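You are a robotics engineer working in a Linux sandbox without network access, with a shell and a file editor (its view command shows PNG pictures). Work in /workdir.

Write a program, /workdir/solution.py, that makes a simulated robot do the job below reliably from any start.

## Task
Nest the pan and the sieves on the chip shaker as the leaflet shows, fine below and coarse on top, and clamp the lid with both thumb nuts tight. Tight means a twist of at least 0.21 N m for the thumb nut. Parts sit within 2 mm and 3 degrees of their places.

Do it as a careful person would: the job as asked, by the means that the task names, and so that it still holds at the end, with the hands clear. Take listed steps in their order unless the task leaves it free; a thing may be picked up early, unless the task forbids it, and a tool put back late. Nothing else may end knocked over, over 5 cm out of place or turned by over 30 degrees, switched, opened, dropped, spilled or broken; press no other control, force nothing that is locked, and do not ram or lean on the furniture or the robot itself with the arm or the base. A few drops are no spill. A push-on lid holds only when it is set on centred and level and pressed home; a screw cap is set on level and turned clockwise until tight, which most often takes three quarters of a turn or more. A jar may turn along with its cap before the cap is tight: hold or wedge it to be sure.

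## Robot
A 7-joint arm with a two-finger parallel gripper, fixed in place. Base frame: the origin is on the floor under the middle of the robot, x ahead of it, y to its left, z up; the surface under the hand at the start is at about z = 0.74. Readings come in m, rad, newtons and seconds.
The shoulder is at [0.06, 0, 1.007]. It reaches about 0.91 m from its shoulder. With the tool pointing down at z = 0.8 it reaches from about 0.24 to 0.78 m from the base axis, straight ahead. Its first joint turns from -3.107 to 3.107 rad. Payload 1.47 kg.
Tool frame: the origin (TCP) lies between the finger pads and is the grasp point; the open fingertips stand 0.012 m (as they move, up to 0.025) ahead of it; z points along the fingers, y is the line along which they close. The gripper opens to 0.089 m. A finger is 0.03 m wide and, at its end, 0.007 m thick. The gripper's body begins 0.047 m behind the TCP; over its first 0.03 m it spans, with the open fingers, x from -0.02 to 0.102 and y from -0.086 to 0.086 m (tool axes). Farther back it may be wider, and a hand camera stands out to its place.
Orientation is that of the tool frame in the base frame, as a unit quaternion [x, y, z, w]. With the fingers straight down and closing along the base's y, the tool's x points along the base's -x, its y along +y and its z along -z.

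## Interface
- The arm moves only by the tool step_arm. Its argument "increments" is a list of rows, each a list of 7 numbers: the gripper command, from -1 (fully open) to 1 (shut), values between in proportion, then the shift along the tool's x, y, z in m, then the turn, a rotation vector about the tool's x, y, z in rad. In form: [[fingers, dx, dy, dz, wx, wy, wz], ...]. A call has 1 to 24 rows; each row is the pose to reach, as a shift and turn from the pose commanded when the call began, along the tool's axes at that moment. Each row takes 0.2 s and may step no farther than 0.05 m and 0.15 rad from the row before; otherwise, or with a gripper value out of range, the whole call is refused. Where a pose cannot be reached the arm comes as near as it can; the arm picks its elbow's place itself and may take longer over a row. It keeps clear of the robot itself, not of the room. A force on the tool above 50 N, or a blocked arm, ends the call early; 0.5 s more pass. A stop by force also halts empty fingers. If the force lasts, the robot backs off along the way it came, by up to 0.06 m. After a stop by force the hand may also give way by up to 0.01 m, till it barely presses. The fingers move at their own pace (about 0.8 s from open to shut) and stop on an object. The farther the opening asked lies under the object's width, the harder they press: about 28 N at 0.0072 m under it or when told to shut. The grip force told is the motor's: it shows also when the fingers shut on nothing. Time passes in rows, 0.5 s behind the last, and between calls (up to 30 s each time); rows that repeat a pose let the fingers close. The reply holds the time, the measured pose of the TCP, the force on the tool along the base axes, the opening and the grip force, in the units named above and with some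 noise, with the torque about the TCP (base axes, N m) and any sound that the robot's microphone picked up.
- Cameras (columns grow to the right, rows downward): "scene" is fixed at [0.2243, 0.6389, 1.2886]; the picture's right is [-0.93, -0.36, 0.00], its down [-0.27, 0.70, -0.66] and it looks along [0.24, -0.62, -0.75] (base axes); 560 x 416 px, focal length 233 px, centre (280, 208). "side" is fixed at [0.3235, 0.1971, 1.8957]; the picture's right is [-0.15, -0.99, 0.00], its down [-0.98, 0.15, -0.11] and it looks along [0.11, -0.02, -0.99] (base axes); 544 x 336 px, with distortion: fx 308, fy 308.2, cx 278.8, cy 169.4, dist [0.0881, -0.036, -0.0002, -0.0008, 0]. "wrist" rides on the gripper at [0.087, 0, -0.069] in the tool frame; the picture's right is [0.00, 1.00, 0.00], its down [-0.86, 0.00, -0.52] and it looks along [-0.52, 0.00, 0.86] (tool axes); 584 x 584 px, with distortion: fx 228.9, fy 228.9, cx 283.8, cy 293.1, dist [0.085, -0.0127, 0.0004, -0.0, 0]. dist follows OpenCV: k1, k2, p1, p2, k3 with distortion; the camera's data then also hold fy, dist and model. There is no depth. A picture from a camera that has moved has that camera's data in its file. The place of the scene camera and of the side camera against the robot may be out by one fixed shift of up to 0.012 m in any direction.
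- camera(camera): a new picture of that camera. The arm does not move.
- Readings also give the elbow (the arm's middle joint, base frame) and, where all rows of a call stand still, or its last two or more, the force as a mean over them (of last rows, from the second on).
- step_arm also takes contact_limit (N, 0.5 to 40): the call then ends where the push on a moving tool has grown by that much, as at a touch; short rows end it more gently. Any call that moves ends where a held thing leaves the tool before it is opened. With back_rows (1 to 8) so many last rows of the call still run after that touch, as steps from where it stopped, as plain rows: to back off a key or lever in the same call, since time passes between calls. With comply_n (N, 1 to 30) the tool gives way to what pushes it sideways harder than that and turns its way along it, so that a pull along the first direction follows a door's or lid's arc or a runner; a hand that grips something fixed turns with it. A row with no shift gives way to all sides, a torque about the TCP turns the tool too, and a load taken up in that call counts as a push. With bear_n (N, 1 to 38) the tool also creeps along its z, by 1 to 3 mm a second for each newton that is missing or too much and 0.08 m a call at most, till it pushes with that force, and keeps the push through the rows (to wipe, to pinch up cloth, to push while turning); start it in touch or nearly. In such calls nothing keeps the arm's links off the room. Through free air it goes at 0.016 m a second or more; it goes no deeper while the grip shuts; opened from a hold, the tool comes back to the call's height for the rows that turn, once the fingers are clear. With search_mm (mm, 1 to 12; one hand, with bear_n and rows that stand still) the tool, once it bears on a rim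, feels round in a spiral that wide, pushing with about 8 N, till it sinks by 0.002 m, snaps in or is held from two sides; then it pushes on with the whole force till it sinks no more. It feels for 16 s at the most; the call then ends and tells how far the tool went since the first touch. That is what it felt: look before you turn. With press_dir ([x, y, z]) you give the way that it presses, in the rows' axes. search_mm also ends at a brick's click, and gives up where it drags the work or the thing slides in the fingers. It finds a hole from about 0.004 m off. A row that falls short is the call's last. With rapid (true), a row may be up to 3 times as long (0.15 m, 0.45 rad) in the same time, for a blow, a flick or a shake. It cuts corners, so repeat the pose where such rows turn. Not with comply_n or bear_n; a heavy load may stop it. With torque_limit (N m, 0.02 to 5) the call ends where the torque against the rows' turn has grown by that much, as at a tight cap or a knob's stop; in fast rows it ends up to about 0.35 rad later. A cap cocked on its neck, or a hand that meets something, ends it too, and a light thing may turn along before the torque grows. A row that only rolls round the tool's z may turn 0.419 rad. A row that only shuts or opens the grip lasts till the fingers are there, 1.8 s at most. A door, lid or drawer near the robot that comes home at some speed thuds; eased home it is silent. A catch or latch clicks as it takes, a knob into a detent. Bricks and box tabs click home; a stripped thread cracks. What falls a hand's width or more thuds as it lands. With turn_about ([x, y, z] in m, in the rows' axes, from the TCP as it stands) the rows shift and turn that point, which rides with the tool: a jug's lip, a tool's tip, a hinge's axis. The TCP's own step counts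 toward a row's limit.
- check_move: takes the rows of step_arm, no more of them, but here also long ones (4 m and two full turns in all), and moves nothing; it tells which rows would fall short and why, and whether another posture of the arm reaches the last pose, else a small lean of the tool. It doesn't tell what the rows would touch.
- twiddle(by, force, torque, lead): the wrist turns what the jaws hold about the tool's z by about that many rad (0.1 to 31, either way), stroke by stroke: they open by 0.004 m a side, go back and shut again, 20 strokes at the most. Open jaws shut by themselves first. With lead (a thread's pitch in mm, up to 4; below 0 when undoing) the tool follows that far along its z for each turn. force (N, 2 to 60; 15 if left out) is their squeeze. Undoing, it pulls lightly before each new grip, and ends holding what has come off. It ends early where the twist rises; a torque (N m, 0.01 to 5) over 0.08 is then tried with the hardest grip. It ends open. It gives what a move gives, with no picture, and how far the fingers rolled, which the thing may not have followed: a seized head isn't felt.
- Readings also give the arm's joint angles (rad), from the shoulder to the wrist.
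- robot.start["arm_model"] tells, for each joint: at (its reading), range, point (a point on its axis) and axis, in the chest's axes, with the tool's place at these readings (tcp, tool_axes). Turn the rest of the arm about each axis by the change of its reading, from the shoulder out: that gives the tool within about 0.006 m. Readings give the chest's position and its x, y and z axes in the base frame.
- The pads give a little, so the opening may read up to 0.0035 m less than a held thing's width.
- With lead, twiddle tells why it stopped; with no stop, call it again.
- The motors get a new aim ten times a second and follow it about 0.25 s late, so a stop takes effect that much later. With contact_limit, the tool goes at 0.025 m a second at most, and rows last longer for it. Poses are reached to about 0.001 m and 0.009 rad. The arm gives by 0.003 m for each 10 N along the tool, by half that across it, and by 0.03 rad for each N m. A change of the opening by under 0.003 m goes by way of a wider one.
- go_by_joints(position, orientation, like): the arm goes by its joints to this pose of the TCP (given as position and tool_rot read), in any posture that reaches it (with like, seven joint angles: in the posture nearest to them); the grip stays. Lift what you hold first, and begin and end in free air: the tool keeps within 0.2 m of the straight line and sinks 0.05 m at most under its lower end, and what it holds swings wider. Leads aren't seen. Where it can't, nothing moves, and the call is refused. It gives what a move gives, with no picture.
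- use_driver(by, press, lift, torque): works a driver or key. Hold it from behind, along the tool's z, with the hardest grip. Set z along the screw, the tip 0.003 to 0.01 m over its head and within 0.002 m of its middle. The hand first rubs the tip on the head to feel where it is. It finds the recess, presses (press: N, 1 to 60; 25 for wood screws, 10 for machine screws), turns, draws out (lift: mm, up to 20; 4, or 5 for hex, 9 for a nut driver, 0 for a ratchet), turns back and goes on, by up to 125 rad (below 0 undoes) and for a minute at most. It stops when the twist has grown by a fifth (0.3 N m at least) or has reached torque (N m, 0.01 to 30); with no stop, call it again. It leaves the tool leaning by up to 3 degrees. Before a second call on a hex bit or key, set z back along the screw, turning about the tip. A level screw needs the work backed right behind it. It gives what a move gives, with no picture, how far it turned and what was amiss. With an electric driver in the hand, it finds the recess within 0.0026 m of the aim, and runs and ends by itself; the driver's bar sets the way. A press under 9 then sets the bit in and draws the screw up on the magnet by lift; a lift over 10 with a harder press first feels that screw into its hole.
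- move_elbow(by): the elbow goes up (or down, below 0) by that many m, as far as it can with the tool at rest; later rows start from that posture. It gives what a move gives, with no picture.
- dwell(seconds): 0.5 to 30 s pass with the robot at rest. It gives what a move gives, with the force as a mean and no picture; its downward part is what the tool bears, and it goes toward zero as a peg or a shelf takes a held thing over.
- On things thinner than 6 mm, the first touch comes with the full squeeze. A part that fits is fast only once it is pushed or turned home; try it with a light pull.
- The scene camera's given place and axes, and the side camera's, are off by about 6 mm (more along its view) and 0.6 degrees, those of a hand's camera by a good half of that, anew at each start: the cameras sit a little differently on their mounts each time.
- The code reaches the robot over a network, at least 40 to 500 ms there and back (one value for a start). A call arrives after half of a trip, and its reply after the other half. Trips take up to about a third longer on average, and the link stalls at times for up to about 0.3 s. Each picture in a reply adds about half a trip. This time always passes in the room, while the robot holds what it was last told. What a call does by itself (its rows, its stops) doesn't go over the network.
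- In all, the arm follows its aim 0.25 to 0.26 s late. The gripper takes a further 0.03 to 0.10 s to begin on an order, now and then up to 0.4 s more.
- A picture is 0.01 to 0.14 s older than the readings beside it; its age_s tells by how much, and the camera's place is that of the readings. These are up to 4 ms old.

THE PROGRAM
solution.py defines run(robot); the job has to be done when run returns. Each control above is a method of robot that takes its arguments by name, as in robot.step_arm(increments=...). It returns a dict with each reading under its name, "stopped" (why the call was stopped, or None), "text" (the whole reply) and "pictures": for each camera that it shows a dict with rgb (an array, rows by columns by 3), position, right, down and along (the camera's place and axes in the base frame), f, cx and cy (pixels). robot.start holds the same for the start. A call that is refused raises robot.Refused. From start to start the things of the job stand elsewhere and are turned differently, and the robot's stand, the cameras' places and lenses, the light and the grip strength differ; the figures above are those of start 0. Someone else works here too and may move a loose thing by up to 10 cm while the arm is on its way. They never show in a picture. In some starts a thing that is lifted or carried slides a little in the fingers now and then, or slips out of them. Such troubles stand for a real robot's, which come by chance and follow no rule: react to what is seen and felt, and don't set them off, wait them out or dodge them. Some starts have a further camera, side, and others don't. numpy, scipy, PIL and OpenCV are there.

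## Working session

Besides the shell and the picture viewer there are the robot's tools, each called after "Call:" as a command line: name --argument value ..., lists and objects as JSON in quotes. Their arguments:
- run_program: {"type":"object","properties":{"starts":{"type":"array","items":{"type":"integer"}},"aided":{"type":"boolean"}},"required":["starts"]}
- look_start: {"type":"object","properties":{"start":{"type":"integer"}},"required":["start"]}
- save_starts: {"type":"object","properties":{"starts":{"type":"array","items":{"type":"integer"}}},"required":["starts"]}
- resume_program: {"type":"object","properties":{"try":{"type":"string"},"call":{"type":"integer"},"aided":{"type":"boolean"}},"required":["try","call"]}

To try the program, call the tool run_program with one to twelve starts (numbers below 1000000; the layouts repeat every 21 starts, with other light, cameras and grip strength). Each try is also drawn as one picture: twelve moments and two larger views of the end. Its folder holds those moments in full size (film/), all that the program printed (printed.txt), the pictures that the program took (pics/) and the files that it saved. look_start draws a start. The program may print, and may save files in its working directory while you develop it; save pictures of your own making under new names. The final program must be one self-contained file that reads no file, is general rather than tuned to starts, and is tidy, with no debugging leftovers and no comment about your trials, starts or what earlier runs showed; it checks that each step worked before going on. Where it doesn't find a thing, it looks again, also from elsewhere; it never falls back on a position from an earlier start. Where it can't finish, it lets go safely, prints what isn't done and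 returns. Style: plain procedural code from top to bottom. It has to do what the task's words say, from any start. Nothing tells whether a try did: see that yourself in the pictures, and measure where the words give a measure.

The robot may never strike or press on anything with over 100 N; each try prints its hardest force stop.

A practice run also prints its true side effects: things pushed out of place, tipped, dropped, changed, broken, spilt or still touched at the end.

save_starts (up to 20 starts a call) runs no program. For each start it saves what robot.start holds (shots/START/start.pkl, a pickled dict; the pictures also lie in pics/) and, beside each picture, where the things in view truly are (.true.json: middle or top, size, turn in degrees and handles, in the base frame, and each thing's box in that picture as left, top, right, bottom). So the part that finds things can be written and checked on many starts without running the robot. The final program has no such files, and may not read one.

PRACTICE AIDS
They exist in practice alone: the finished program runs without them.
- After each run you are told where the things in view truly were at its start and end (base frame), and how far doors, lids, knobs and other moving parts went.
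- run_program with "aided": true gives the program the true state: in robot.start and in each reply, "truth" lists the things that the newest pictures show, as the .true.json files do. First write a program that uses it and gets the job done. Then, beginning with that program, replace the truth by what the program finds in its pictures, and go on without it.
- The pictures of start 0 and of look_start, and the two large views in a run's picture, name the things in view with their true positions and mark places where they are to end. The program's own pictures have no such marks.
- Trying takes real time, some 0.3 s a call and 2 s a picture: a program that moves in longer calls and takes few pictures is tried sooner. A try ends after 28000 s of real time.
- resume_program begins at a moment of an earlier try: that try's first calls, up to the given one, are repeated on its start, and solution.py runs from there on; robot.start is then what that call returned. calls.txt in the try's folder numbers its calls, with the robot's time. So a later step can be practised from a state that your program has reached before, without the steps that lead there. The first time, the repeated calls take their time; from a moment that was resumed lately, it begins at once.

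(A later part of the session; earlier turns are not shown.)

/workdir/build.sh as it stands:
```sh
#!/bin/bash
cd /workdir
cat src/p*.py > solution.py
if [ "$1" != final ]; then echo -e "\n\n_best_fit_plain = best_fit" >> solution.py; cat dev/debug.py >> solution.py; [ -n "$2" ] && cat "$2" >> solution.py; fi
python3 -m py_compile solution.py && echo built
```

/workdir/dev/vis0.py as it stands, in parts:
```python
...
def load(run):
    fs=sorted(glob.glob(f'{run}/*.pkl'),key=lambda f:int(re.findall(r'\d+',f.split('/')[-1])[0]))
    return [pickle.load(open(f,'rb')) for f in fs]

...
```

```bash
cd /workdir; cat src/p4_act.py
```

```text
# ---------------------------------------------------------------- moving

def hand():
    return frame(S.reading['position'], Rotation.from_quat(S.reading['tool_rot']).as_matrix())


def close_to(a, b, distance, angle):
    return np.linalg.norm((a - b)[:3, 3]) < distance and np.linalg.norm(rotvec_of(inverse(a) @ b)) < angle


def command(name, aim, **arguments):
    """Run a control that takes the hand to aim; notices when the part has left the fingers.

    Rows count from the pose last commanded, so that is kept in S.aim.
    """
    S.reading = getattr(S.robot, name)(**arguments)
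    relaxed = hand() @ frame(-(S.reading['ft_force'] @ hand()[:3, :3]) * (0.00015, 0.00015, 0.0003))
    S.aim = aim if not S.reading['stopped'] and close_to(aim, relaxed, 0.002, 0.03) else relaxed
    if S.held and S.reading['finger_gap'] < 0.6 * grip_width(S.held):
        S.loose.append((S.held, upright((*(hand() @ S.load)[:2, 3], S.table))))
        S.held = None
        raise Lost
    return S.reading['stopped']


def step(rows, **options):
    """Run rows of shifts and turns with the fingers as they were last set."""
    fingers = float(np.clip(1 - 2 * S.gap / FULL_GAP, -1, 1))
    increments = [[fingers, *np.round(row, 6).tolist()] for row in rows]
    return command('step_arm', nudged(S.aim, rows[-1]), increments=increments, **options)


def set_gap(gap):
    if gap != S.gap:
        S.gap = gap
        step(np.zeros((2, 6)))


def move(target, pace=0.03, **options):
    """Go straight to the pose, at most pace in a row; tells why it stopped early, if it did."""
    for _ in range(6):
        change = inverse(S.aim) @ target
        way = np.concatenate([change[:3, 3], rotvec_of(change)])
        count = int(max(np.linalg.norm(way[:3]) / pace, np.linalg.norm(way[3:]) / 0.12)) + 1
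        rows = [way * k / count for k in range(1, min(count, 23) + 1)]
        stopped = step(rows + rows[-1:], **options)
        if stopped or count <= 23:
            break
    return stopped


def lift(height, pace=0.015, **options):
    return move(raised(S.aim, height), pace, **options)


def rise():
    """Go up to carrying height, leaning the hand as far as the reach calls for."""
    here = S.aim
    if here[2, 3] < S.table + CARRY - 0.01:
        tops = np.array([leaned(here, CARRY, lean) for lean in HOVER_LEANS])
        top = tops[np.argmax(postures(tops)[1] >= 0)]
        if not close_to(here, top, 1, 0.02):
            lift(min(0.03, S.table + CARRY - here[2, 3]))
        move(top)


def travel(target):
    """Go by the joints to a pose at carrying height or above, over the top where something is in the way."""
    rise()
    if close_to(hand(), target, 0.004, 0.03):
        return
    start, end = np.array(S.reading['joint angles']), postures(target[None])[0][0]
    legs = [(target, end)]
    path = np.linspace(start, end, 25)[2:-2]
    if S.shaker is not None and room(path, S.reading['finger_gap'], obstacles(), loaded=bool(S.held)) < 0.012:
        middle = arm((start + end)[None] / 2)[0][0]
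        out = middle[:2, 3] - S.shoulder[:2]
        middle[:3, 3] = (*(S.shoulder[:2] + out * min(1, 0.58 / np.linalg.norm(out))), S.table + CARRY + 0.09)
        legs.insert(0, (middle, postures(middle[None])[0][0]))
    for pose, joints in legs:
        try:
            command('go_by_joints', pose, position=pose[:3, 3].tolist(), like=joints.tolist(),
                    orientation=Rotation.from_matrix(pose[:3, :3]).as_quat().tolist())
        except S.robot.Refused:
            move(pose)
    if not close_to(hand(), target, 0.01, 0.1):
        raise Failed('the arm did not get where it was sent')


# ---------------------------------------------------------------- keeping track of the things

def snapshot():
    return make_view(S.robot.camera(camera='wrist')['pictures']['wrist'], S.reading)


def see_load(view):
    """Measure how the part sits in the fingers, where it may have slid or swivelled; tells whether it shows."""
    pads = frame(0.012 * Z)
    slides = spread(view.hand @ pads, span(0.008, 0.002), [0], span(0.012, 0.002), [0], span(0.42, 0.07), [0])
    slack = np.array([0.005, 0.0002, 0.005, 0.005, 0.1, 0.02]) if S.held == 'nut' else FREE
    pose, score = check_fit(view, S.held, view.hand @ S.load, slides @ inverse(pads) @ S.load, slack)
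    load = inverse(view.hand) @ pose
    # A nut is too small for its distance to be told well: it has moved only if it has done so across the view.
    sight = (S.load - S.mount)[:3, 3]
    across = np.linalg.norm(np.cross((load - S.load)[:3, 3], sight)) / np.linalg.norm(sight)
    if score > THERE and (S.held != 'nut' or across > 0.0015 or tilt_of(inverse(S.load) @ load) > 0.1):
        S.load = load
    return score > THERE


def look():
    """A picture of the room; a held part is measured in it and then left out."""
    view = snapshot()
    if S.held:
        view.shows_load = see_load(view)
        hide_load(view)
    return view


def note_parts(views):
    """Update the loose parts from these views; gives those that were seen."""
    seen, kept = [], []
    for kind in dict.fromkeys(S.left):
        wanted = S.left.count(kind) - (S.held == kind)
        found = find(views, kind)[:wanted]
        others = [pose for name, pose in S.loose if name == kind and all(apart(pose, new) > 0.02 for new in found)]
        others.sort(key=lambda pose: len(showing(views, kind, pose)))
        seen += [(kind, pose) for pose in found]
        kept += [(kind, pose) for pose in others[:wanted - len(found)]]
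    S.loose = seen + kept
    return seen


def note_shaker(views):
    """Update the shaker's pose from these views, with its rods in the same order; tells whether it was seen."""
    for pose in find(views, 'shaker')[:1]:
        if S.shaker is not None and abs(wrap(yaw_of(pose) - yaw_of(S.shaker))) > np.pi / 2:
            pose = pose @ turn(np.pi * Z)
        S.shaker = pose
        return True
    return False


def outlook(angle, out, height, lean):
    """A pose to look from: at this bearing, distance from the shoulder and height, leaning away from the robot."""
    position = (*(S.shoulder[:2] + out * np.array([np.cos(angle), np.sin(angle)])), S.table + height)
    return upright(position, angle) @ DOWN @ turn(lean * Y)


def survey(needed):
    """With the hand empty, look over the table from more and more places till the needed things are all seen."""
    rounds = ([outlook(angle, 0.50, 0.38, 0.35) for angle in np.linspace(-1.0, 1.0, 4)],
              [outlook(angle, 0.34, 0.36, 0.20) for angle in np.linspace(-1.2, 1.2, 5)],
              [outlook(angle, 0.68, 0.36, 0.50) for angle in np.linspace(-1.3, 1.3, 6)])
    views = []
    for poses in rounds:
        rise()
        set_gap(FULL_GAP if views else 0.01)
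        for pose in poses[::-1] if bearing(hand()) > 0 else poses:
            travel(pose)
            views.append(look())
        names = ['shaker'] if 'shaker' in needed and note_shaker(views) else []
        names += [kind for kind, _ in note_parts(views)]
        missing = [kind for kind in needed if names.count(kind) < needed.count(kind)]
        if not missing:
            return views
    raise Failed(f'the {missing[0]} is not to be seen')


def shaker_views():
    """Pictures of the shaker from above, with the camera on three sides of it."""
    views = []
    for swing in (1.9, 0, -1.9):
        height = CARRY + 0.02 * bool(S.stack or S.held)
        travel(outlook(bearing(S.shaker), min(how_far(S.shaker), 0.63), height, 0) @ turn(swing * Z))
        views.append(look())
    return views


def take_stock():
    """Find the shaker and all the parts, and calibrate the wrist camera on them."""
    views = survey(['shaker', *PARTS]) + shaker_views()
    S.shaker, *poses = calibrate(views, [('shaker', S.shaker)] + S.loose)
    S.loose = [(kind, pose) for (kind, _), pose in zip(S.loose, poses)]
    S.on_table = [pose[:2, 3] for pose in poses]


def shaker_stays(view):
    """Whether the shaker is where it was; if this picture leaves a doubt, it is found and measured anew."""
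    pose, score = fit_near([view], 'shaker', S.shaker, 0.006)
    if score > THERE and close_to(pose, S.shaker, 0.002, 0.03):
        return True
    before, views = S.shaker, shaker_views()
    pose, score = fit_near(views, 'shaker', before, 0.012, span(0.06, 0.03))
    if score < SEEN:
        if not note_shaker(views):
            set_aside(free_spot())
            survey(['shaker'])
        pose, score = fit_near(shaker_views(), 'shaker', S.shaker, 0.012, span(0.06, 0.03))
    S.shaker = before if close_to(pose, before, 0.001, 0.015) else pose
    if not S.held:
        raise Lost
    return False


def see_on_stack(view, kind, goal):
    """The pose of a bowl or the lid that lies at about its goal, or None."""
    offsets, tilts = span(0.009, 0.003), span(0.12, 0.06)
    guesses = spread(goal, offsets, offsets, [0, 0.004, 0.008], tilts, tilts, [0])
    pose, score = check_fit(view, kind, goal, guesses, FREE)
    return pose if score > THERE and colour_share(view, kind, pose) > 0.5 else None


# ---------------------------------------------------------------- taking a part

def nearest(kind, near):
    return min((pose for name, pose in S.loose if name == kind), key=lambda pose: apart(pose, near))


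def locate(kind, goal, near):
    """Bring the hand over the loose part of this kind that is nearest to a pose; gives its pose as seen from there."""
    for _ in range(8):
        pose = nearest(kind, near)
        way = plan(kind, righted(pose), goal)
        out = np.clip(how_far(pose), 0.35, 0.63)
        travel(way.hover if way else outlook(bearing(pose), out, 0.33, 0.2 + 1.5 * max(how_far(pose) - out, 0)))
        view = look()
        askew = see_on_stack(view, kind, goal) if kind != 'nut' and on_shaker(pose) else None
        if askew is not None:
            pose[:] = askew
            return pose
        note_parts([view])
        if nearest(kind, pose) is pose:
            survey([kind] * S.left.count(kind))
        elif apart(nearest(kind, pose), pose) < 0.02:
            # Whether a fallen nut is upside down shows only from close by.
            if way and kind == 'nut' and S.fallen and tipped(nearest(kind, pose)) != 1:
                move(raised(way.final, 0.07))
                note_parts([look()])
            return nearest(kind, pose)
    raise Failed(f'the {kind} does not stay where it is seen')


def grasp(kind, pose, way):
    """From above, take a last look at the part, close the fingers on it and lift it."""
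    set_gap(way.gap)
    travel(way.hover)
    move(raised(way.final, 0.055))
    yaws = {'lid': span(0.06, 0.03), 'nut': span(0.17, 0.17)}.get(kind, [0])
    seen, score = fit_near([look()], kind, pose, 0.006, yaws)
    if score < THERE:
        raise Lost
    final = corrected(way, kind, pose, seen)
    move(raised(final, 0.035))
    if move(final, 0.005, contact_limit=4) and (hand() - final)[2, 3] > 0.002:
        raise Lost
    set_gap(0)
    if abs(S.reading['finger_gap'] / grip_width(kind) - 1) > (1.2 if kind in BOWLS else 0.15):
        raise Lost
    S.held, S.load = kind, frame((inverse(hand()) @ final)[:3, 3] * (1, 0, 1)) @ inverse(way.grip)
    S.loose = [(name, other) for name, other in S.loose if other is not pose]
    if how_far(pose) > FAR:
        way = way_inward(way)
        move(way.final, 0.015)
    lift(0.055)
    if not look().shows_load:
        lift(-0.055, 0.004, contact_limit=3)
        let_go()
        S.loose.append((kind, pose))
        raise Lost
    move(way.hover)


def fetch(kind, goal, near):
    """Pick a part up for its goal; where the plan has a stop on the way, it is put down there."""
    pose = locate(kind, goal, near)
    way = plan(kind, pose, goal)
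    if not way:
        raise Failed(f'the {kind} cannot be reached with a grip that is clear of the other things')
    grasp(kind, pose, way)
    if way.goal is not goal:
        set_aside(way.goal)
        raise Lost


def let_go():
    kind, S.held = S.held, None
    set_gap(open_gap(kind))


def get_clear(kind):
    """After a miss or a slip, open the fingers and go up."""
    set_gap(open_gap(kind))
    rise()


# ---------------------------------------------------------------- putting a part in its place

# Where to try a part that does not go into its seat, around where the seat is taken to be.
PROBES = np.vstack([np.zeros(6), circle(0.0012, 0, 6), circle(0.0024, 0, 10)])[:, :3]


def above(goal):
    """How far the held part is above its goal."""
    return (hand() @ S.load - goal)[2, 3]


def put(pose, pace=0.03, **options):
    """Move the held part to this pose."""
    return move(pose @ inverse(S.load), pace, **options)


def bring(index):
    """Carry the held part over its place on the shaker; gives that place, turned as suits the arm."""
    checked = False
    for _ in range(3):
        way = way_to_put(S.held, goal_of(index), inverse(S.load))
        if not way:
            break
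        goal = way.final @ S.load
        travel(way.hover)
        if checked or shaker_stays(look()):
            return goal
        checked = True
    set_aside(free_spot())
    raise Lost


def insert(goal, depth):
    """Lower the held bowl or lid into its seat, which it enters depth above the goal."""
    put(raised(goal, depth + 0.012))
    for count, offset in enumerate(PROBES):
        if count % 4 == 0:
            look()
        put(raised(frame(offset) @ goal, depth + 0.003))
        put(raised(frame(offset) @ goal, -0.001), 0.0015, contact_limit=3)
        if above(goal) < depth - 0.003:
            break
        lift(0.003)
    else:
        lift(0.012)
        set_aside(free_spot())
        raise Lost
    for _ in range(3):
        if above(goal) < 0.003 and apart(hand() @ S.load, goal) < 0.0009:
            break
        put(raised(goal, max(above(goal), 0.002)), 0.001, contact_limit=3)
        lift(-0.001 - above(goal), 0.0015, contact_limit=3)


def stack(index):
    """Seat the held bowl or lid on the shaker's axis, let go of it and see that it sits right."""
    kind, goal = S.held, bring(index)
    insert(goal, ROD_H - STACK_H - LID_H if kind == 'lid' else SKIRT)
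    let_go()
    lift(0.05)
    pose = see_on_stack(look(), kind, goal)
    allowed = 0.0018 if kind == 'lid' else 0.0015
    if pose is None or apart(pose, goal) > allowed or (pose - goal)[2, 3] > 0.003 or tilt_of(pose) > 0.045:
        S.loose.append((kind, goal))
        raise Lost
    return pose


def set_aside(spot):
    """Put the held part down on the table."""
    kind = S.held
    way = way_to_put(kind, spot, inverse(S.load))
    if not way:
        raise Failed(f'there is no room to put the {kind} down')
    spot = way.final @ S.load
    travel(way.hover)
    look()
    put(raised(spot, 0.02))
    lift(-0.024, 0.002, contact_limit=3)
    let_go()
    S.loose.append((kind, spot))
    lift(0.05)


# ---------------------------------------------------------------- the nuts

SEAT_H = STACK_H + BAR_H
# The torque that a nut has to bear, with a margin over the 0.21 N m that count as tight.
TIGHT = 0.29


def swing(axis, angle, pace, **options):
    """Turn the hand about the upright line through axis, anticlockwise from above; gives the angle turned."""
    rolls = tilt_of(S.aim) < 0.02 and np.linalg.norm((S.aim[:3, 3] - axis)[:2]) < 0.0012
    count = int(abs(angle) / (pace if rolls else min(pace, 0.14))) + 1
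    turned, stopped = 0, None
    for rows in np.array_split(np.full(count, angle / count), max(count // 24, int(abs(angle) / 3.15)) + 1):
        start = S.aim
        centre = np.zeros(3) if rolls else place(inverse(start), axis[None])[0]
        spins = np.outer(np.cumsum(rows), -Z if rolls else Z @ start[:3, :3])
        rows = np.hstack([centre - Rotation.from_rotvec(spins).apply(centre), spins])
        stopped = step([*rows, rows[-1]], **options)
        turned += wrap(yaw_of(S.aim @ inverse(start)) - np.sign(angle)) + np.sign(angle)
        if stopped:
            break
    return turned, stopped


def swing_to(axis, yaw, grip, high, low):
    """Turn the hand within its range till the grip's nut has this yaw."""
    middle = (high + low) / 2
    angle = yaw - middle - wrap(yaw_of(S.aim @ inverse(grip)) - middle)
    if abs(angle) > 0.05:
        swing(axis, angle, 0.4)


def screwed(nut, angle):
    """The nut's pose after a clockwise turn by angle."""
    return nudged(nut, (0, 0, -PITCH * angle / (2 * np.pi), 0, 0, -angle))


def start_nut(index):
    """Set the held nut on its rod and turn it till the thread holds it against a light pull; gives its pose."""
    goal = bring(index)
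    for attempt in range(4):
        put(raised(goal, LEAD_IN + 0.012))
        look()
        high, low = turning_range(goal, inverse(S.load))
        goal = upright(goal[:3, 3], high)
        put(raised(goal, LEAD_IN + 0.005))
        put(raised(goal, -0.005), 0.0015, contact_limit=3)
        if above(goal) > 0.0015 or attempt:
            step(np.zeros((2, 6)), bear_n=8, search_mm=5 + attempt, press_dir=(-Z @ hand()[:3, :3]).tolist())
        axis = (goal if apart(hand() @ S.load, goal) > 0.001 else hand() @ S.load)[:3, 3]
        lift(-0.002, 0.001, contact_limit=3)
        turned, _ = swing(axis, -min(high - low, np.pi), 0.14, torque_limit=0.15)
        if lift(0.012, 0.001, contact_limit=5):
            let_go()
            return screwed(goal, -turned)
        swing(axis, -turned, 0.4)
    set_aside(free_spot())
    raise Lost


def see_nut(views, nut):
    """The nut's pose on its rod, from these views."""
    guesses = spread(nut, [0], [0], span(0.006, 0.001), [0], [0], [-0.17, 0, 0.17])
    seen, score = best_fit(views, 'nut', guesses, FREE * (0, 0, 1, 0, 0, 1))
    if score < SEEN:
        raise Failed('a nut is not on its rod')
    return seen


def twist(nut):
    """The torque with which the nut resists a clockwise turn."""
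    return (S.reading['ft_torque'] + np.cross((hand() - nut)[:3, 3], S.reading['ft_force']))[2]


def stroke(nut, turning, angle, pace, torque):
    """Grip the nut on two flats and turn it clockwise; gives its new pose and whether it bore the torque."""
    grip, high, low = turning
    start = high - (high - yaw_of(nut)) % FLAT
    nut = upright(nut[:3, 3], start)
    swing_to(nut[:3, 3], start, *turning)
    if not close_to(S.aim, nut @ grip, 0.0005, 0.01):
        move(nut @ grip)
    set_gap(0)
    if abs(S.reading['finger_gap'] - grip_width('nut')) > 0.004:
        raise Failed('a nut is not on its rod')
    limit = float(max(torque - twist(nut), 0.1))
    turned, stopped = swing(nut[:3, 3], -min(angle, start - low, np.pi), pace, torque_limit=limit)
    return screwed(nut, -turned), bool(stopped)


def run_down(nut):
    """Turn the nut down its rod till it all but touches the lid's bar; gives its new pose."""
    turning, stops = turning_grip(nut), 0
    move(upright(nut[:3, 3], yaw_of(hand() @ DOWN)) @ turning[0])
    for _ in range(60):
        left = (nut[2, 3] - S.table - SEAT_H) / PITCH * 2 * np.pi - 0.5
        if left < 0.1 or stops == 2:
            return nut
        nut, stopped = stroke(nut, turning, left, 0.28, 0.2)
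        set_gap(0.044)
        stops = stops + 1 if stopped else 0
    raise Failed('a nut does not go down its rod')


def tighten(nut):
    """Go to the nut and turn it a little; tells whether it bore the torque, in which case it gets a firm last turn."""
    turning = grip, high, low = turning_grip(nut)
    if apart(hand(), nut) > 0.03:
        finals = np.array([upright(nut[:3, 3], yaw) @ grip for yaw in np.linspace(high, (high + low) / 2, 5)])
        way = approach(finals, np.arange(5.0), [open_gap('nut')] * 5, 0.03, obstacles(stack=False))
        if not way:
            raise Failed('a nut cannot be reached on its rod')
        travel(way.hover)
        move(raised(way.final, 0.02))
        move(way.final, 0.004, contact_limit=4)
    _, bore = stroke(upright(nut[:3, 3], yaw_of(see_nut([look()], nut))), turning, 0.38, 0.03, TIGHT)
    if bore:
        swing(nut[:3, 3], -0.2, 0.08)
    set_gap(0.044)
    return bore


def clamp():
    """Tighten the nuts by turns, so that the lid stays level, till each has borne the torque four times."""
    borne = [0, 0]
    for index in [1, 0] * 20:
        borne[index] += tighten(S.nuts[index])
        if min(borne) >= 4:
            return
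    raise Failed('the nuts do not get tight')
```

```bash
cd /workdir; ./build.sh final; wc -l solution.py; awk 'length>120' solution.py | wc -l; grep -nE "open\(|pickle|print\(|truth|debug|dbg|imwrite|np\.save|sleep" solution.py; python3 -m pyflakes solution.py 2>&1 | head; cat scan.py | head -60; cat t52.py | head -40; ls runs/037_start125 runs/037_start125/* | head -40
```

```text
built
1506 solution.py
0
1501:        print('Done: the stack is nested and both nuts are tight.')
1504:        print(f"Stopped: {reason}. Not done: {', '.join(undone)}.")
python3.13: No module named pyflakes
import re,glob,sys,numpy as np
for run in sorted(sum((glob.glob(a) for a in sys.argv[1:]),[])):
    ev=[]; fmax=(0,0); ctx=''; kind=''; nc=0; prev=''
    for l in open(run+'/trace.txt'):
        c=l.split()[1]
        m=re.search(r'> (\w+) ?(.*)',l[:60])
        if m and re.search(r'#\d+ +> ',l):
            ctx=m[1]
            if ctx=='fit_part': kind=m[2].strip('[]')
            if ctx=='insert': nc=0
            if ctx in('survey','set_aside','bring_closer') and c!='#1' and c!='#0': ev.append(f'{c}:{ctx}')
        m=re.search(r' F \[(.*?)\]',l)
        if m:
            f=np.linalg.norm(eval(m[1]))
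            if f>fmax[0]: fmax=(round(f,1),c+ctx)
            if ctx=='insert' and 'contact_limit' in l: nc+=1
            if 'heard' in l: ev.append(c+':'+re.search(r'heard: (\w+)',l)[1])
            if 'search_mm' in l: ev.append(c+':search')
            if 'stopped' in l and 'limit' not in l: ev.append(c+':STOP')
        if re.search(r'#\d+ +! ',l) and not re.search(r'#\d+ +! ',prev): ev.append(f"{c}:{kind}{l.split('! ')[1].strip()[:50]}")
        if '> get_clear' in l and not re.search(r'#\d+ +! ',prev): ev.append(f'{c}:{kind}reseat')
        m=re.search(r'< (check_fit|best_fit) += \[.*, (\S+)\]',l)
        if m and float(m[2])<0.5: ev.append(f'{c}:{ctx} fit {m[2][:4]}')
        if 'shaker_stays' in l and 'False' in l: ev.append(c+':remeasure')
        if '< stack' in l and nc>4: ev.append(f'{c}:{kind} probes {nc}')
        prev=l
    print(run[5:],'Fmax',*fmax,'|',', '.join(ev))
# final lid offset against the calibrated shaker, from the three closing views; also right after it was set down
exec(open('dev/util.py').read())
for run in sorted(sum((glob.glob(a) for a in sys.argv[1:]),[])):
    fs=sorted(glob.glob(run+'/v*.pkl'))[-3:]
    vs=[dbg(f) for f in fs]
    if 'check_work' not in vs[-1].where: continue
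    lid,sc=best_fit(vs,'lid',(S.shaker@S.lid)[None],FREE)
    nuts=[refine(vs,'nut',see_nut(vs,n),FREE*(1,1,1,0,0,1)) for n in S.nuts]
    mid=(nuts[0]+nuts[1])[:3,3]/2
    R=S.shaker[:3,:3]
    print(run[5:],'set',(S.lid[:2,3]*1000).round(1),'end vs shaker',((lid-S.shaker)[:3,3]@R*1000)[:2].round(1),'vs nuts',((lid[:3,3]-mid)@R*1000)[:2].round(1),'= %.1f'%(1000*np.linalg.norm((lid[:3,3]-mid)[:2])),'yaw %.2f'%np.degrees(wrap(yaw_of(lid)-yaw_of(S.shaker),np.pi)),'tilt %.1f'%np.degrees(tilt_of(lid)),'far %.2f'%how_far(S.shaker))
runs/037_start125/calls.txt
runs/037_start125/film.png
runs/037_start125/printed.txt
runs/037_start125/solution.py
runs/037_start125/trace.txt
runs/037_start125/v000.pkl
runs/037_start125/v001.pkl
runs/037_start125/v002.pkl
runs/037_start125/v003.pkl
runs/037_start125/v004.pkl
runs/037_start125/v005.pkl
runs/037_start125/v006.pkl
runs/037_start125/v007.pkl
runs/037_start125/v008.pkl
runs/037_start125/v009.pkl
runs/037_start125/v010.pkl
runs/037_start125/v011.pkl
runs/037_start125/v012.pkl
runs/037_start125/v013.pkl
runs/037_start125/v014.pkl
runs/037_start125/v015.pkl
runs/037_start125/v016.pkl
runs/037_start125/v017.pkl
runs/037_start125/v018.pkl
runs/037_start125/v019.pkl
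runs/037_start125/v020.pkl
runs/037_start125/v021.pkl
runs/037_start125/v022.pkl
runs/037_start125/v023.pkl
runs/037_start125/v024.pkl
runs/037_start125/v025.pkl
runs/037_start125/v026.pkl
runs/037_start125/v027.pkl
runs/037_start125/v028.pkl
runs/037_start125/v029.pkl
runs/037_start125/v030.pkl
runs/037_start125/v031.pkl
runs/037_start125/v032.pkl
runs/037_start125/v033.pkl
runs/037_start125/v034.pkl
```

Call:
run_program --starts '[126,127,128,129,130,131,132,133,134,135]'

```text
start 126: the program ran to its end; ended at 531 s after 297 calls; force stops 0; side effects: sv nut1 on the floor; picture: runs/038_start126/film.png
truly, at the start (base frame, m): chip shaker middle [0.674, 0.108, 0.844], turned 137.0 degrees; catch pan middle [0.679, -0.118, 0.761], turned -83.0 degrees; fine sieve middle [0.409, 0.519, 0.761], turned 47.0 degrees; medium sieve middle [0.64, -0.309, 0.761], turned -22.0 degrees; coarse sieve middle [0.728, 0.378, 0.761], turned -45.0 degrees; clamp lid middle [0.53, 0.349, 0.755], turned -14.0 degrees; thumb nut middle [0.493, 0.047, 0.748], turned -170.0 degrees; thumb nut middle [0.385, -0.18, 0.748], turned -145.0 degrees
truly, at the end (base frame, m): chip shaker middle [0.674, 0.108, 0.844], turned 137.0 degrees; catch pan middle [0.674, 0.109, 0.807], turned -141.0 degrees; fine sieve middle [0.674, 0.108, 0.841], turned -31.0 degrees; medium sieve middle [0.674, 0.108, 0.875], turned 11.0 degrees; coarse sieve middle [0.674, 0.108, 0.909], turned 2.0 degrees; clamp lid middle [0.675, 0.108, 0.945], turned -43.0 degrees; thumb nut middle [0.727, 0.059, 0.944], turned -65.0 degrees; thumb nut middle [0.618, 1.076, 0.015], turned -89.0 degrees
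Stopped: the nut is not to be seen. Not done: fitting the nut, clamping the lid.

start 127: the program ran to its end; ended at 736 s after 396 calls; force stops 0; side effects: none; picture: runs/038_start127/film.png
truly, at the start (base frame, m): chip shaker middle [0.483, 0.293, 0.844], turned 46.0 degrees; catch pan middle [0.737, 0.316, 0.761], turned -90.0 degrees; fine sieve middle [0.221, 0.618, 0.761], turned -2.0 degrees; medium sieve middle [0.828, 0.092, 0.761], turned -136.0 degrees; coarse sieve middle [0.518, 0.541, 0.761], turned -141.0 degrees; clamp lid middle [0.261, 0.422, 0.755], turned 33.0 degrees; thumb nut middle [0.671, 0.187, 0.748], turned 145.0 degrees; thumb nut middle [0.657, 0.387, 0.748], turned 67.0 degrees
truly, at the end (base frame, m): chip shaker middle [0.483, 0.293, 0.844], turned 46.0 degrees; catch pan middle [0.483, 0.293, 0.807], turned -164.0 degrees; fine sieve middle [0.484, 0.293, 0.841], turned -31.0 degrees; medium sieve middle [0.483, 0.293, 0.875], turned 180.0 degrees; coarse sieve middle [0.484, 0.293, 0.909], turned -170.0 degrees; clamp lid middle [0.484, 0.294, 0.945], turned -134.0 degrees; thumb nut middle [0.433, 0.242, 0.944], turned -114.0 degrees; thumb nut middle [0.534, 0.345, 0.944], turned 102.0 degrees
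Done: the stack is nested and both nuts are tight.

start 128: the program ran to its end; ended at 792 s after 447 calls; force stops 0; side effects: none; picture: runs/038_start128/film.png
truly, at the start (base frame, m): chip shaker middle [0.47, -0.367, 0.844], turned 175.0 degrees; catch pan middle [0.649, -0.476, 0.761], turned 88.0 degrees; fine sieve middle [0.603, 0.085, 0.761], turned -95.0 degrees; medium sieve middle [0.503, -0.677, 0.761], turned -3.0 degrees; coarse sieve middle [0.763, -0.075, 0.761], turned -119.0 degrees; clamp lid middle [0.343, -0.129, 0.755], turned 69.0 degrees; thumb nut middle [0.616, -0.311, 0.748], turned -163.0 degrees; thumb nut middle [0.424, -0.537, 0.748], turned -74.0 degrees
truly, at the end (base frame, m): chip shaker middle [0.47, -0.367, 0.844], turned 175.0 degrees; catch pan middle [0.47, -0.368, 0.807], turned -145.0 degrees; fine sieve middle [0.47, -0.367, 0.841], turned -129.0 degrees; medium sieve middle [0.47, -0.367, 0.875], turned -70.0 degrees; coarse sieve middle [0.47, -0.367, 0.909], turned -170.0 degrees; clamp lid middle [0.469, -0.368, 0.945], turned -5.0 degrees; thumb nut middle [0.541, -0.373, 0.944], turned -124.0 degrees; thumb nut middle [0.398, -0.361, 0.944], turned 16.0 degrees; leaflet middle [0.83, -0.416, 0.873], turned -94.0 degrees
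Done: the stack is nested and both nuts are tight.

start 129: the program ran to its end; ended at 805 s after 475 calls; force stops 0; side effects: none; picture: runs/038_start129/film.png
truly, at the start (base frame, m): chip shaker middle [0.678, -0.291, 0.844], turned 101.0 degrees; catch pan middle [0.397, -0.44, 0.761], turned 130.0 degrees; fine sieve middle [0.635, 0.22, 0.761], turned -12.0 degrees; medium sieve middle [0.643, -0.588, 0.761], turned -147.0 degrees; coarse sieve middle [0.63, -0.011, 0.761], turned 159.0 degrees; clamp lid middle [0.354, -0.014, 0.755], turned -160.0 degrees; thumb nut middle [0.407, -0.218, 0.748], turned 36.0 degrees; thumb nut middle [0.454, -0.136, 0.748], turned 168.0 degrees
truly, at the end (base frame, m): chip shaker middle [0.678, -0.291, 0.844], turned 101.0 degrees; catch pan middle [0.679, -0.291, 0.807], turned 110.0 degrees; fine sieve middle [0.678, -0.292, 0.841], turned -89.0 degrees; medium sieve middle [0.678, -0.292, 0.875], turned -110.0 degrees; coarse sieve middle [0.678, -0.291, 0.909], turned -161.0 degrees; clamp lid middle [0.679, -0.291, 0.945], turned -78.0 degrees; thumb nut middle [0.693, -0.362, 0.944], turned 64.0 degrees; thumb nut middle [0.664, -0.221, 0.944], turned -141.0 degrees; leaflet middle [0.89, -0.311, 0.873], turned -92.0 degrees
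Done: the stack is nested and both nuts are tight.

start 130: the program ran to its end; ended at 658 s after 396 calls; force stops 0; side effects: none; picture: runs/038_start130/film.png
truly, at the start (base frame, m): chip shaker middle [0.244, -0.366, 0.844], turned 152.0 degrees; catch pan middle [0.615, -0.51, 0.761], turned -178.0 degrees; fine sieve middle [0.739, -0.158, 0.761], turned 132.0 degrees; medium sieve middle [0.265, -0.677, 0.761], turned 36.0 degrees; coarse sieve middle [0.509, -0.373, 0.761], turned -36.0 degrees; clamp lid middle [0.474, -0.149, 0.755], turned 65.0 degrees; thumb nut middle [0.401, -0.6, 0.748], turned -139.0 degrees; thumb nut middle [0.317, -0.559, 0.748], turned 129.0 degrees
truly, at the end (base frame, m): chip shaker middle [0.244, -0.366, 0.844], turned 152.0 degrees; catch pan middle [0.243, -0.366, 0.807], turned -84.0 degrees; fine sieve middle [0.244, -0.366, 0.841], turned 90.0 degrees; medium sieve middle [0.245, -0.366, 0.875], turned 53.0 degrees; coarse sieve middle [0.244, -0.366, 0.909], turned -64.0 degrees; clamp lid middle [0.243, -0.365, 0.945], turned -28.0 degrees; thumb nut middle [0.18, -0.332, 0.944], turned -71.0 degrees; thumb nut middle [0.307, -0.4, 0.944], turned -142.0 degrees
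Done: the stack is nested and both nuts are tight.

start 131: the program ran to its end; ended at 791 s after 449 calls; force stops 0; side effects: none; picture: runs/038_start131/film.png
truly, at the start (base frame, m): chip shaker middle [0.509, -0.169, 0.844], turned -166.0 degrees; catch pan middle [0.746, -0.393, 0.761], turned 178.0 degrees; fine sieve middle [0.584, 0.0, 0.761], turned -2.0 degrees; medium sieve middle [0.69, -0.59, 0.761], turned -137.0 degrees; coarse sieve middle [0.751, -0.003, 0.761], turned -158.0 degrees; clamp lid middle [0.384, 0.049, 0.755], turned 93.0 degrees; thumb nut middle [0.37, -0.309, 0.748], turned -35.0 degrees; thumb nut middle [0.32, -0.405, 0.748], turned -169.0 degrees
truly, at the end (base frame, m): chip shaker middle [0.509, -0.169, 0.844], turned -166.0 degrees; catch pan middle [0.509, -0.168, 0.807], turned -47.0 degrees; fine sieve middle [0.509, -0.168, 0.841], turned -1.0 degrees; medium sieve middle [0.508, -0.168, 0.875], turned 176.0 degrees; coarse sieve middle [0.509, -0.168, 0.909], turned 173.0 degrees; clamp lid middle [0.508, -0.169, 0.945], turned 14.0 degrees; thumb nut middle [0.579, -0.151, 0.944], turned 83.0 degrees; thumb nut middle [0.439, -0.186, 0.944], turned -52.0 degrees
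Done: the stack is nested and both nuts are tight.

start 132: the program ran to its end; ended at 677 s after 428 calls; force stops 0; side effects: none; picture: runs/038_start132/film.png
truly, at the start (base frame, m): chip shaker middle [0.623, -0.205, 0.844], turned -80.0 degrees; catch pan middle [0.311, -0.328, 0.761], turned -79.0 degrees; fine sieve middle [0.727, 0.136, 0.761], turned -13.0 degrees; medium sieve middle [0.689, -0.515, 0.761], turned -81.0 degrees; coarse sieve middle [0.732, -0.002, 0.761], turned -102.0 degrees; clamp lid middle [0.393, -0.03, 0.755], turned 148.0 degrees; thumb nut middle [0.424, -0.154, 0.748], turned 176.0 degrees; thumb nut middle [0.768, -0.307, 0.748], turned -64.0 degrees
truly, at the end (base frame, m): chip shaker middle [0.623, -0.205, 0.844], turned -80.0 degrees; catch pan middle [0.623, -0.205, 0.807], turned -129.0 degrees; fine sieve middle [0.623, -0.205, 0.841], turned -47.0 degrees; medium sieve middle [0.624, -0.205, 0.875], turned -129.0 degrees; coarse sieve middle [0.623, -0.206, 0.909], turned -122.0 degrees; clamp lid middle [0.624, -0.205, 0.945], turned 100.0 degrees; thumb nut middle [0.611, -0.134, 0.944], turned -103.0 degrees; thumb nut middle [0.636, -0.276, 0.944], turned 35.0 degrees; leaflet middle [0.952, -0.013, 0.873], turned -90.0 degrees
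Done: the stack is nested and both nuts are tight.

start 133: the program ran to its end; ended at 771 s after 437 calls; force stops 0; side effects: none; picture: runs/038_start133/film.png
truly, at the start (base frame, m): chip shaker middle [0.412, -0.489, 0.844], turned -137.0 degrees; catch pan middle [0.292, -0.636, 0.761], turned -156.0 degrees; fine sieve middle [0.564, -0.559, 0.761], turned 59.0 degrees; medium sieve middle [0.099, -0.575, 0.761], turned -131.0 degrees; coarse sieve middle [0.665, -0.291, 0.761], turned -177.0 degrees; clamp lid middle [0.424, -0.203, 0.755], turned -41.0 degrees; thumb nut middle [0.332, -0.382, 0.748], turned 134.0 degrees; thumb nut middle [0.238, -0.369, 0.748], turned -134.0 degrees
truly, at the end (base frame, m): chip shaker middle [0.412, -0.489, 0.844], turned -137.0 degrees; catch pan middle [0.411, -0.489, 0.807], turned 157.0 degrees; fine sieve middle [0.411, -0.488, 0.841], turned 88.0 degrees; medium sieve middle [0.411, -0.488, 0.875], turned -148.0 degrees; coarse sieve middle [0.412, -0.488, 0.909], turned 122.0 degrees; clamp lid middle [0.413, -0.489, 0.945], turned -136.0 degrees; thumb nut middle [0.464, -0.439, 0.944], turned -105.0 degrees; thumb nut middle [0.359, -0.538, 0.944], turned -60.0 degrees; leaflet middle [0.718, -0.694, 0.873], turned -139.0 degrees
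Done: the stack is nested and both nuts are tight.

start 134: the program ran to its end; ended at 749 s after 404 calls; force stops 0; side effects: none; picture: runs/038_start134/film.png
truly, at the start (base frame, m): chip shaker middle [0.383, -0.402, 0.844], turned 13.0 degrees; catch pan middle [0.641, -0.284, 0.761], turned 140.0 degrees; fine sieve middle [0.739, 0.166, 0.761], turned -25.0 degrees; medium sieve middle [0.727, -0.569, 0.761], turned -114.0 degrees; coarse sieve middle [0.683, -0.06, 0.761], turned -51.0 degrees; clamp lid middle [0.446, 0.041, 0.755], turned -100.0 degrees; thumb nut middle [0.463, -0.19, 0.748], turned 102.0 degrees; thumb nut middle [0.576, -0.146, 0.748], turned 10.0 degrees
truly, at the end (base frame, m): chip shaker middle [0.383, -0.402, 0.844], turned 13.0 degrees; catch pan middle [0.383, -0.402, 0.807], turned -179.0 degrees; fine sieve middle [0.383, -0.402, 0.841], turned -58.0 degrees; medium sieve middle [0.383, -0.402, 0.875], turned -175.0 degrees; coarse sieve middle [0.384, -0.402, 0.909], turned -98.0 degrees; clamp lid middle [0.384, -0.402, 0.945], turned -167.0 degrees; thumb nut middle [0.454, -0.386, 0.944], turned 165.0 degrees; thumb nut middle [0.313, -0.418, 0.944], turned 33.0 degrees
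Done: the stack is nested and both nuts are tight.

start 135: the program ran to its end; ended at 670 s after 413 calls; force stops 0; side effects: none; picture: runs/038_start135/film.png
truly, at the start (base frame, m): chip shaker middle [0.559, 0.118, 0.844], turned -147.0 degrees; catch pan middle [0.729, -0.154, 0.761], turned -92.0 degrees; fine sieve middle [0.675, 0.348, 0.761], turned -130.0 degrees; medium sieve middle [0.628, -0.392, 0.761], turned 177.0 degrees; coarse sieve middle [0.781, 0.061, 0.761], turned -35.0 degrees; clamp lid middle [0.486, 0.31, 0.755], turned 0.0 degrees; thumb nut middle [0.579, -0.193, 0.748], turned 38.0 degrees; thumb nut middle [0.557, -0.092, 0.748], turned -33.0 degrees
truly, at the end (base frame, m): chip shaker middle [0.559, 0.118, 0.844], turned -147.0 degrees; catch pan middle [0.559, 0.117, 0.807], turned -57.0 degrees; fine sieve middle [0.56, 0.118, 0.841], turned -170.0 degrees; medium sieve middle [0.559, 0.118, 0.875], turned -119.0 degrees; coarse sieve middle [0.56, 0.117, 0.909], turned -61.0 degrees; clamp lid middle [0.561, 0.117, 0.945], turned -147.0 degrees; thumb nut middle [0.499, 0.078, 0.944], turned 163.0 degrees; thumb nut middle [0.62, 0.157, 0.944], turned 82.0 degrees
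Done: the stack is nested and both nuts are tight.
```

View /workdir/runs/038_start126/film.png

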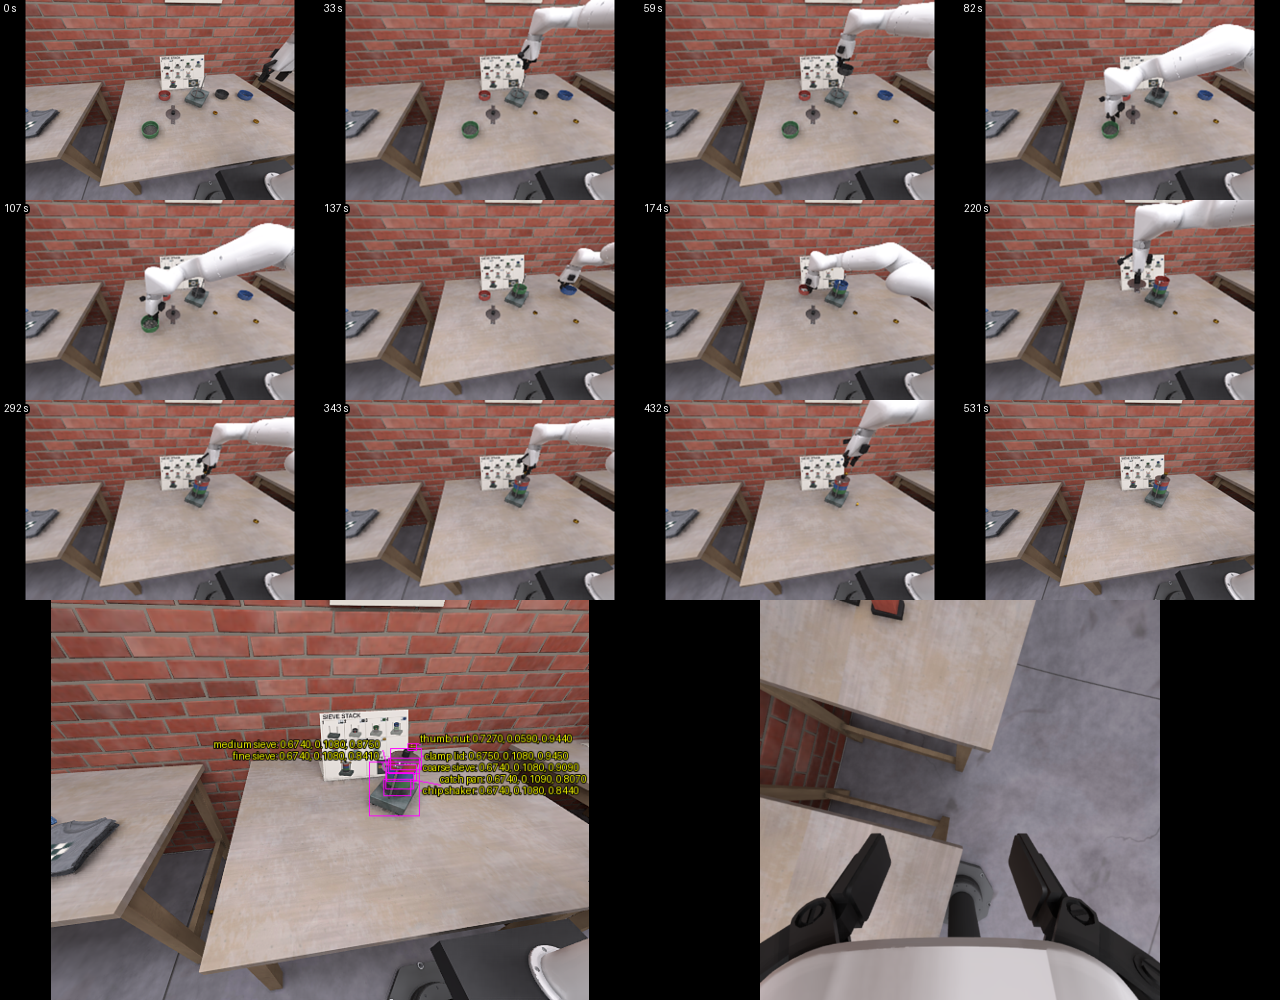

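```bash
cd /workdir; ls runs/038_start126 runs/038_start126/pics | head -80; sed -n 225,300p runs/038_start126/calls.txt | cut -c1-260; cat dev/replay.py
```

```text
runs/038_start126:
calls.txt
film
film.png
pics
printed.txt
solution.py

runs/038_start126/pics:
000_scene.json
000_scene.png
000_side.json
000_side.png
000_wrist.json
000_wrist.png
005_wrist.json
005_wrist.png
007_wrist.json
007_wrist.png
010_wrist.json
010_wrist.png
012_wrist.json
012_wrist.png
015_wrist.json
015_wrist.png
017_wrist.json
017_wrist.png
020_wrist.json
020_wrist.png
023_wrist.json
023_wrist.png
028_wrist.json
028_wrist.png
034_wrist.json
034_wrist.png
038_wrist.json
038_wrist.png
040_wrist.json
040_wrist.png
046_wrist.json
046_wrist.png
051_wrist.json
051_wrist.png
054_wrist.json
054_wrist.png
063_wrist.json
063_wrist.png
067_wrist.json
067_wrist.png
073_wrist.json
073_wrist.png
076_wrist.json
076_wrist.png
079_wrist.json
079_wrist.png
085_wrist.json
085_wrist.png
088_wrist.json
088_wrist.png
091_wrist.json
091_wrist.png
096_wrist.json
096_wrist.png
100_wrist.json
100_wrist.png
102_wrist.json
102_wrist.png
108_wrist.json
108_wrist.png
112_wrist.json
112_wrist.png
117_wrist.json
117_wrist.png
123_wrist.json
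123_wrist.png
126_wrist.json
126_wrist.png
128_wrist.json
128_wrist.png
131_wrist.json
225 411.3 s step_arm
226 412.7 s step_arm
227 414.4 s step_arm
228 414.5 s camera
229 417.1 s step_arm
230 420.2 s go_by_joints
231 421.9 s step_arm
232 432.1 s go_by_joints
233 432.2 s camera
234 434.3 s go_by_joints
235 434.4 s camera
236 445.4 s go_by_joints
237 447.7 s step_arm
238 447.8 s camera
239 449.0 s step_arm
240 451.5 s step_arm
241 452.9 s step_arm
242 454.6 s step_arm
243 454.7 s camera
244 457.5 s step_arm
245 461.6 s go_by_joints
246 461.8 s camera
247 464.9 s step_arm
248 468.2 s step_arm
249 469.6 s step_arm
250 471.3 s step_arm
251 473.9 s step_arm
252 474.2 s camera
253 478.1 s step_arm
254 480.4 s step_arm
255 480.5 s camera
256 481.7 s step_arm
257 484.0 s step_arm
258 485.4 s step_arm
259 487.1 s step_arm
260 487.2 s camera
261 489.9 s step_arm
262 491.4 s step_arm
263 494.5 s go_by_joints
264 494.6 s camera
265 496.2 s step_arm
266 498.3 s go_by_joints
267 498.4 s camera
268 500.1 s go_by_joints
269 500.3 s camera
270 502.1 s go_by_joints
271 502.3 s camera
272 504.8 s go_by_joints
273 504.9 s camera
274 508.2 s step_arm
275 509.7 s go_by_joints
276 509.8 s camera
277 511.6 s go_by_joints
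278 511.8 s camera
279 513.4 s go_by_joints
280 513.6 s camera
281 515.2 s go_by_joints
282 515.4 s camera
283 517.1 s go_by_joints
284 517.3 s camera
285 520.3 s go_by_joints
286 520.4 s camera
287 522.7 s go_by_joints
288 522.9 s camera
289 524.5 s go_by_joints
290 524.6 s camera
291 526.9 s go_by_joints
292 527.1 s camera
293 528.6 s go_by_joints
294 528.8 s camera
295 530.4 s go_by_joints
296 530.5 s camera
exec(open('dev/util.py').read())
def open_run(run):
    s=int(run.split('start')[1])
    import os
    setup(s if os.path.exists(f'shots/{s}') else s%21); S.told=S.mount.copy()
    return s,sorted(glob.glob(f'runs/{run}/pics/*_wrist.json'))
def rview(f,gap):
    j=json.load(open(f)); pic={k:(np.array(v) if isinstance(v,list) else v) for k,v in j.items()}
    pic['rgb']=cv2.imread(f[:-4]+'png')[...,::-1].copy()
    h=frame(pic['position'],camera_axes(pic))@inverse(S.told)
    v=make_view(pic,dict(position=h[:3,3],finger_gap=gap)); v.rgb=pic['rgb']; return v
```

```bash
cd /workdir; cat dev/util.py; sed -n 205,226p runs/038_start126/calls.txt; python3 - <<'E'
import glob,cv2,numpy as np,json
fs=sorted(glob.glob('runs/038_start126/pics/*_wrist.png'))
fs=[f for f in fs if 215<=int(f.split('/')[-1][:3])<=268]
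ims=[]
for f in fs:
    im=cv2.imread(f); j=json.load(open(f[:-3]+'json'))
    print(f[-13:],np.round(j['position'],3),np.round(j['along'],2))
    im=cv2.resize(im,(400,400),interpolation=cv2.INTER_AREA); cv2.putText(im,f[-13:-10],(5,20),0,0.7,(0,255,255),2); ims.append(im)
while len(ims)%4: ims.append(np.zeros_like(ims[0]))
cv2.imwrite('/tmp/a.png',np.vstack([np.hstack(ims[i:i+4]) for i in range(0,len(ims),4)]))
E
```

```text
import pickle, json, glob, time, sys
src=''.join(open(f'/workdir/src/{f}').read() for f in sorted(__import__('os').listdir('/workdir/src')) if f.endswith('.py'))
exec(compile(src,'src','exec'))
np.set_printoptions(precision=4,suppress=True,linewidth=170)
def tool(r): return frame(r['position'],Rotation.from_quat(r['tool_rot']).as_matrix())
def setup(start):
    st=pickle.load(open(f'/workdir/shots/{start}/start.pkl','rb'))
    set_up(SimpleNamespace(start=st))
    return st
def truth(start):
    T={}
    for f in glob.glob(f'/workdir/shots/{start}/pics/*.true.json'):
        for t in json.load(open(f))['things']: T[(t['name'],tuple(t['centre']))]=t
    return list(T.values())
def loadview(f):
    r=pickle.load(open(f,'rb')); pic=r['pictures']['wrist']
    if 'state' in r: st=r['state']
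    else:
        R=camera_axes(pic)@S.told_axes.T
        st=dict(position=pic['position']-np.array([-1.82,-1.06,0.05])*1e-3-R@[0.0867,0,-0.0692],finger_gap=0.089)
    v=make_view(pic,st); v.rgb=pic['rgb']; return v
def overlay(v,items,size=584,crop=True,pad=20):
    px=[]
    for kind,pose in items:
        p,n,seen=trace(v,edges_in(v,kind,pose),pose); px.append(p[seen] if seen.any() else p)
    px=np.vstack(px) if px else np.zeros((0,2))
    if crop:
        c=(px.min(0)+px.max(0))/2; h=(px.max(0)-px.min(0)).max()/2+pad; lo=c-h; s=size/(2*h)
    else: lo=np.zeros(2); s=size/584
    M=np.array([[s,0,-lo[0]*s],[0,s,-lo[1]*s]])
    im=cv2.warpAffine(v.rgb[...,::-1].copy(),M,(size,size),flags=cv2.INTER_CUBIC)
    m=cv2.warpAffine(v.open,M,(size,size),flags=cv2.INTER_NEAREST)
    cv2.drawContours(im,cv2.findContours(m,cv2.RETR_LIST,cv2.CHAIN_APPROX_SIMPLE)[0],-1,(255,0,255),1)
    for q in (px-lo)*s: cv2.circle(im,(int(q[0]*16),int(q[1]*16)),16 if crop else 8,(0,255,255),-1,cv2.LINE_AA,4)
    return im
def sheet(ims,n=3,f='/tmp/a.png'):
    ims=list(ims)
    while len(ims)%n: ims.append(ims[0]*0)
    cv2.imwrite(f,np.vstack([np.hstack(ims[i:i+n]) for i in range(0,len(ims),n)]))
NAMES={'chip shaker':'shaker','catch pan':'pan','clamp lid':'lid','thumb nut':'nut'}
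def dbg(f,state=True):
    d=pickle.load(open(f,'rb'))
    if state:
        for k,v in d['S'].items(): setattr(S,k,v)
    pic=dict(d['pic'],rgb=cv2.imdecode(d['png'],1))
    v=make_view(pic,d['state']); v.rgb=pic['rgb']; v.truth=d['truth']; v.where=d['where']; v.state=d['state']; v.f=f
    return v
def tpose(t):
    c=t['centre']; return upright((c[0],c[1],c[2]-t['size'][2]/2+(S.table-0.74)),np.radians(t['yaw']))
def label(im,text):
    cv2.putText(im,text,(4,14),0,0.45,(0,0,255),1); return im
205 377.9 s step_arm
206 379.2 s step_arm
207 381.6 s step_arm
208 382.7 s step_arm
209 384.1 s step_arm
210 387.4 s step_arm
211 388.8 s step_arm
212 391.3 s step_arm
213 392.3 s step_arm
214 393.8 s step_arm
215 396.6 s step_arm
216 397.9 s step_arm
217 399.5 s step_arm
218 400.9 s step_arm
219 403.3 s go_by_joints
220 403.4 s camera
221 405.2 s step_arm
222 407.4 s step_arm
223 407.6 s camera
224 408.8 s step_arm
225 411.3 s step_arm
226 412.7 s step_arm
257_wrist.png [ 0.455 -0.234  1.1  ] [-0.4   0.33 -0.86]
260_wrist.png [ 0.456 -0.232  0.893] [-0.4   0.32 -0.86]
265_wrist.png [ 0.455 -0.233  0.894] [-0.4   0.32 -0.86]
```

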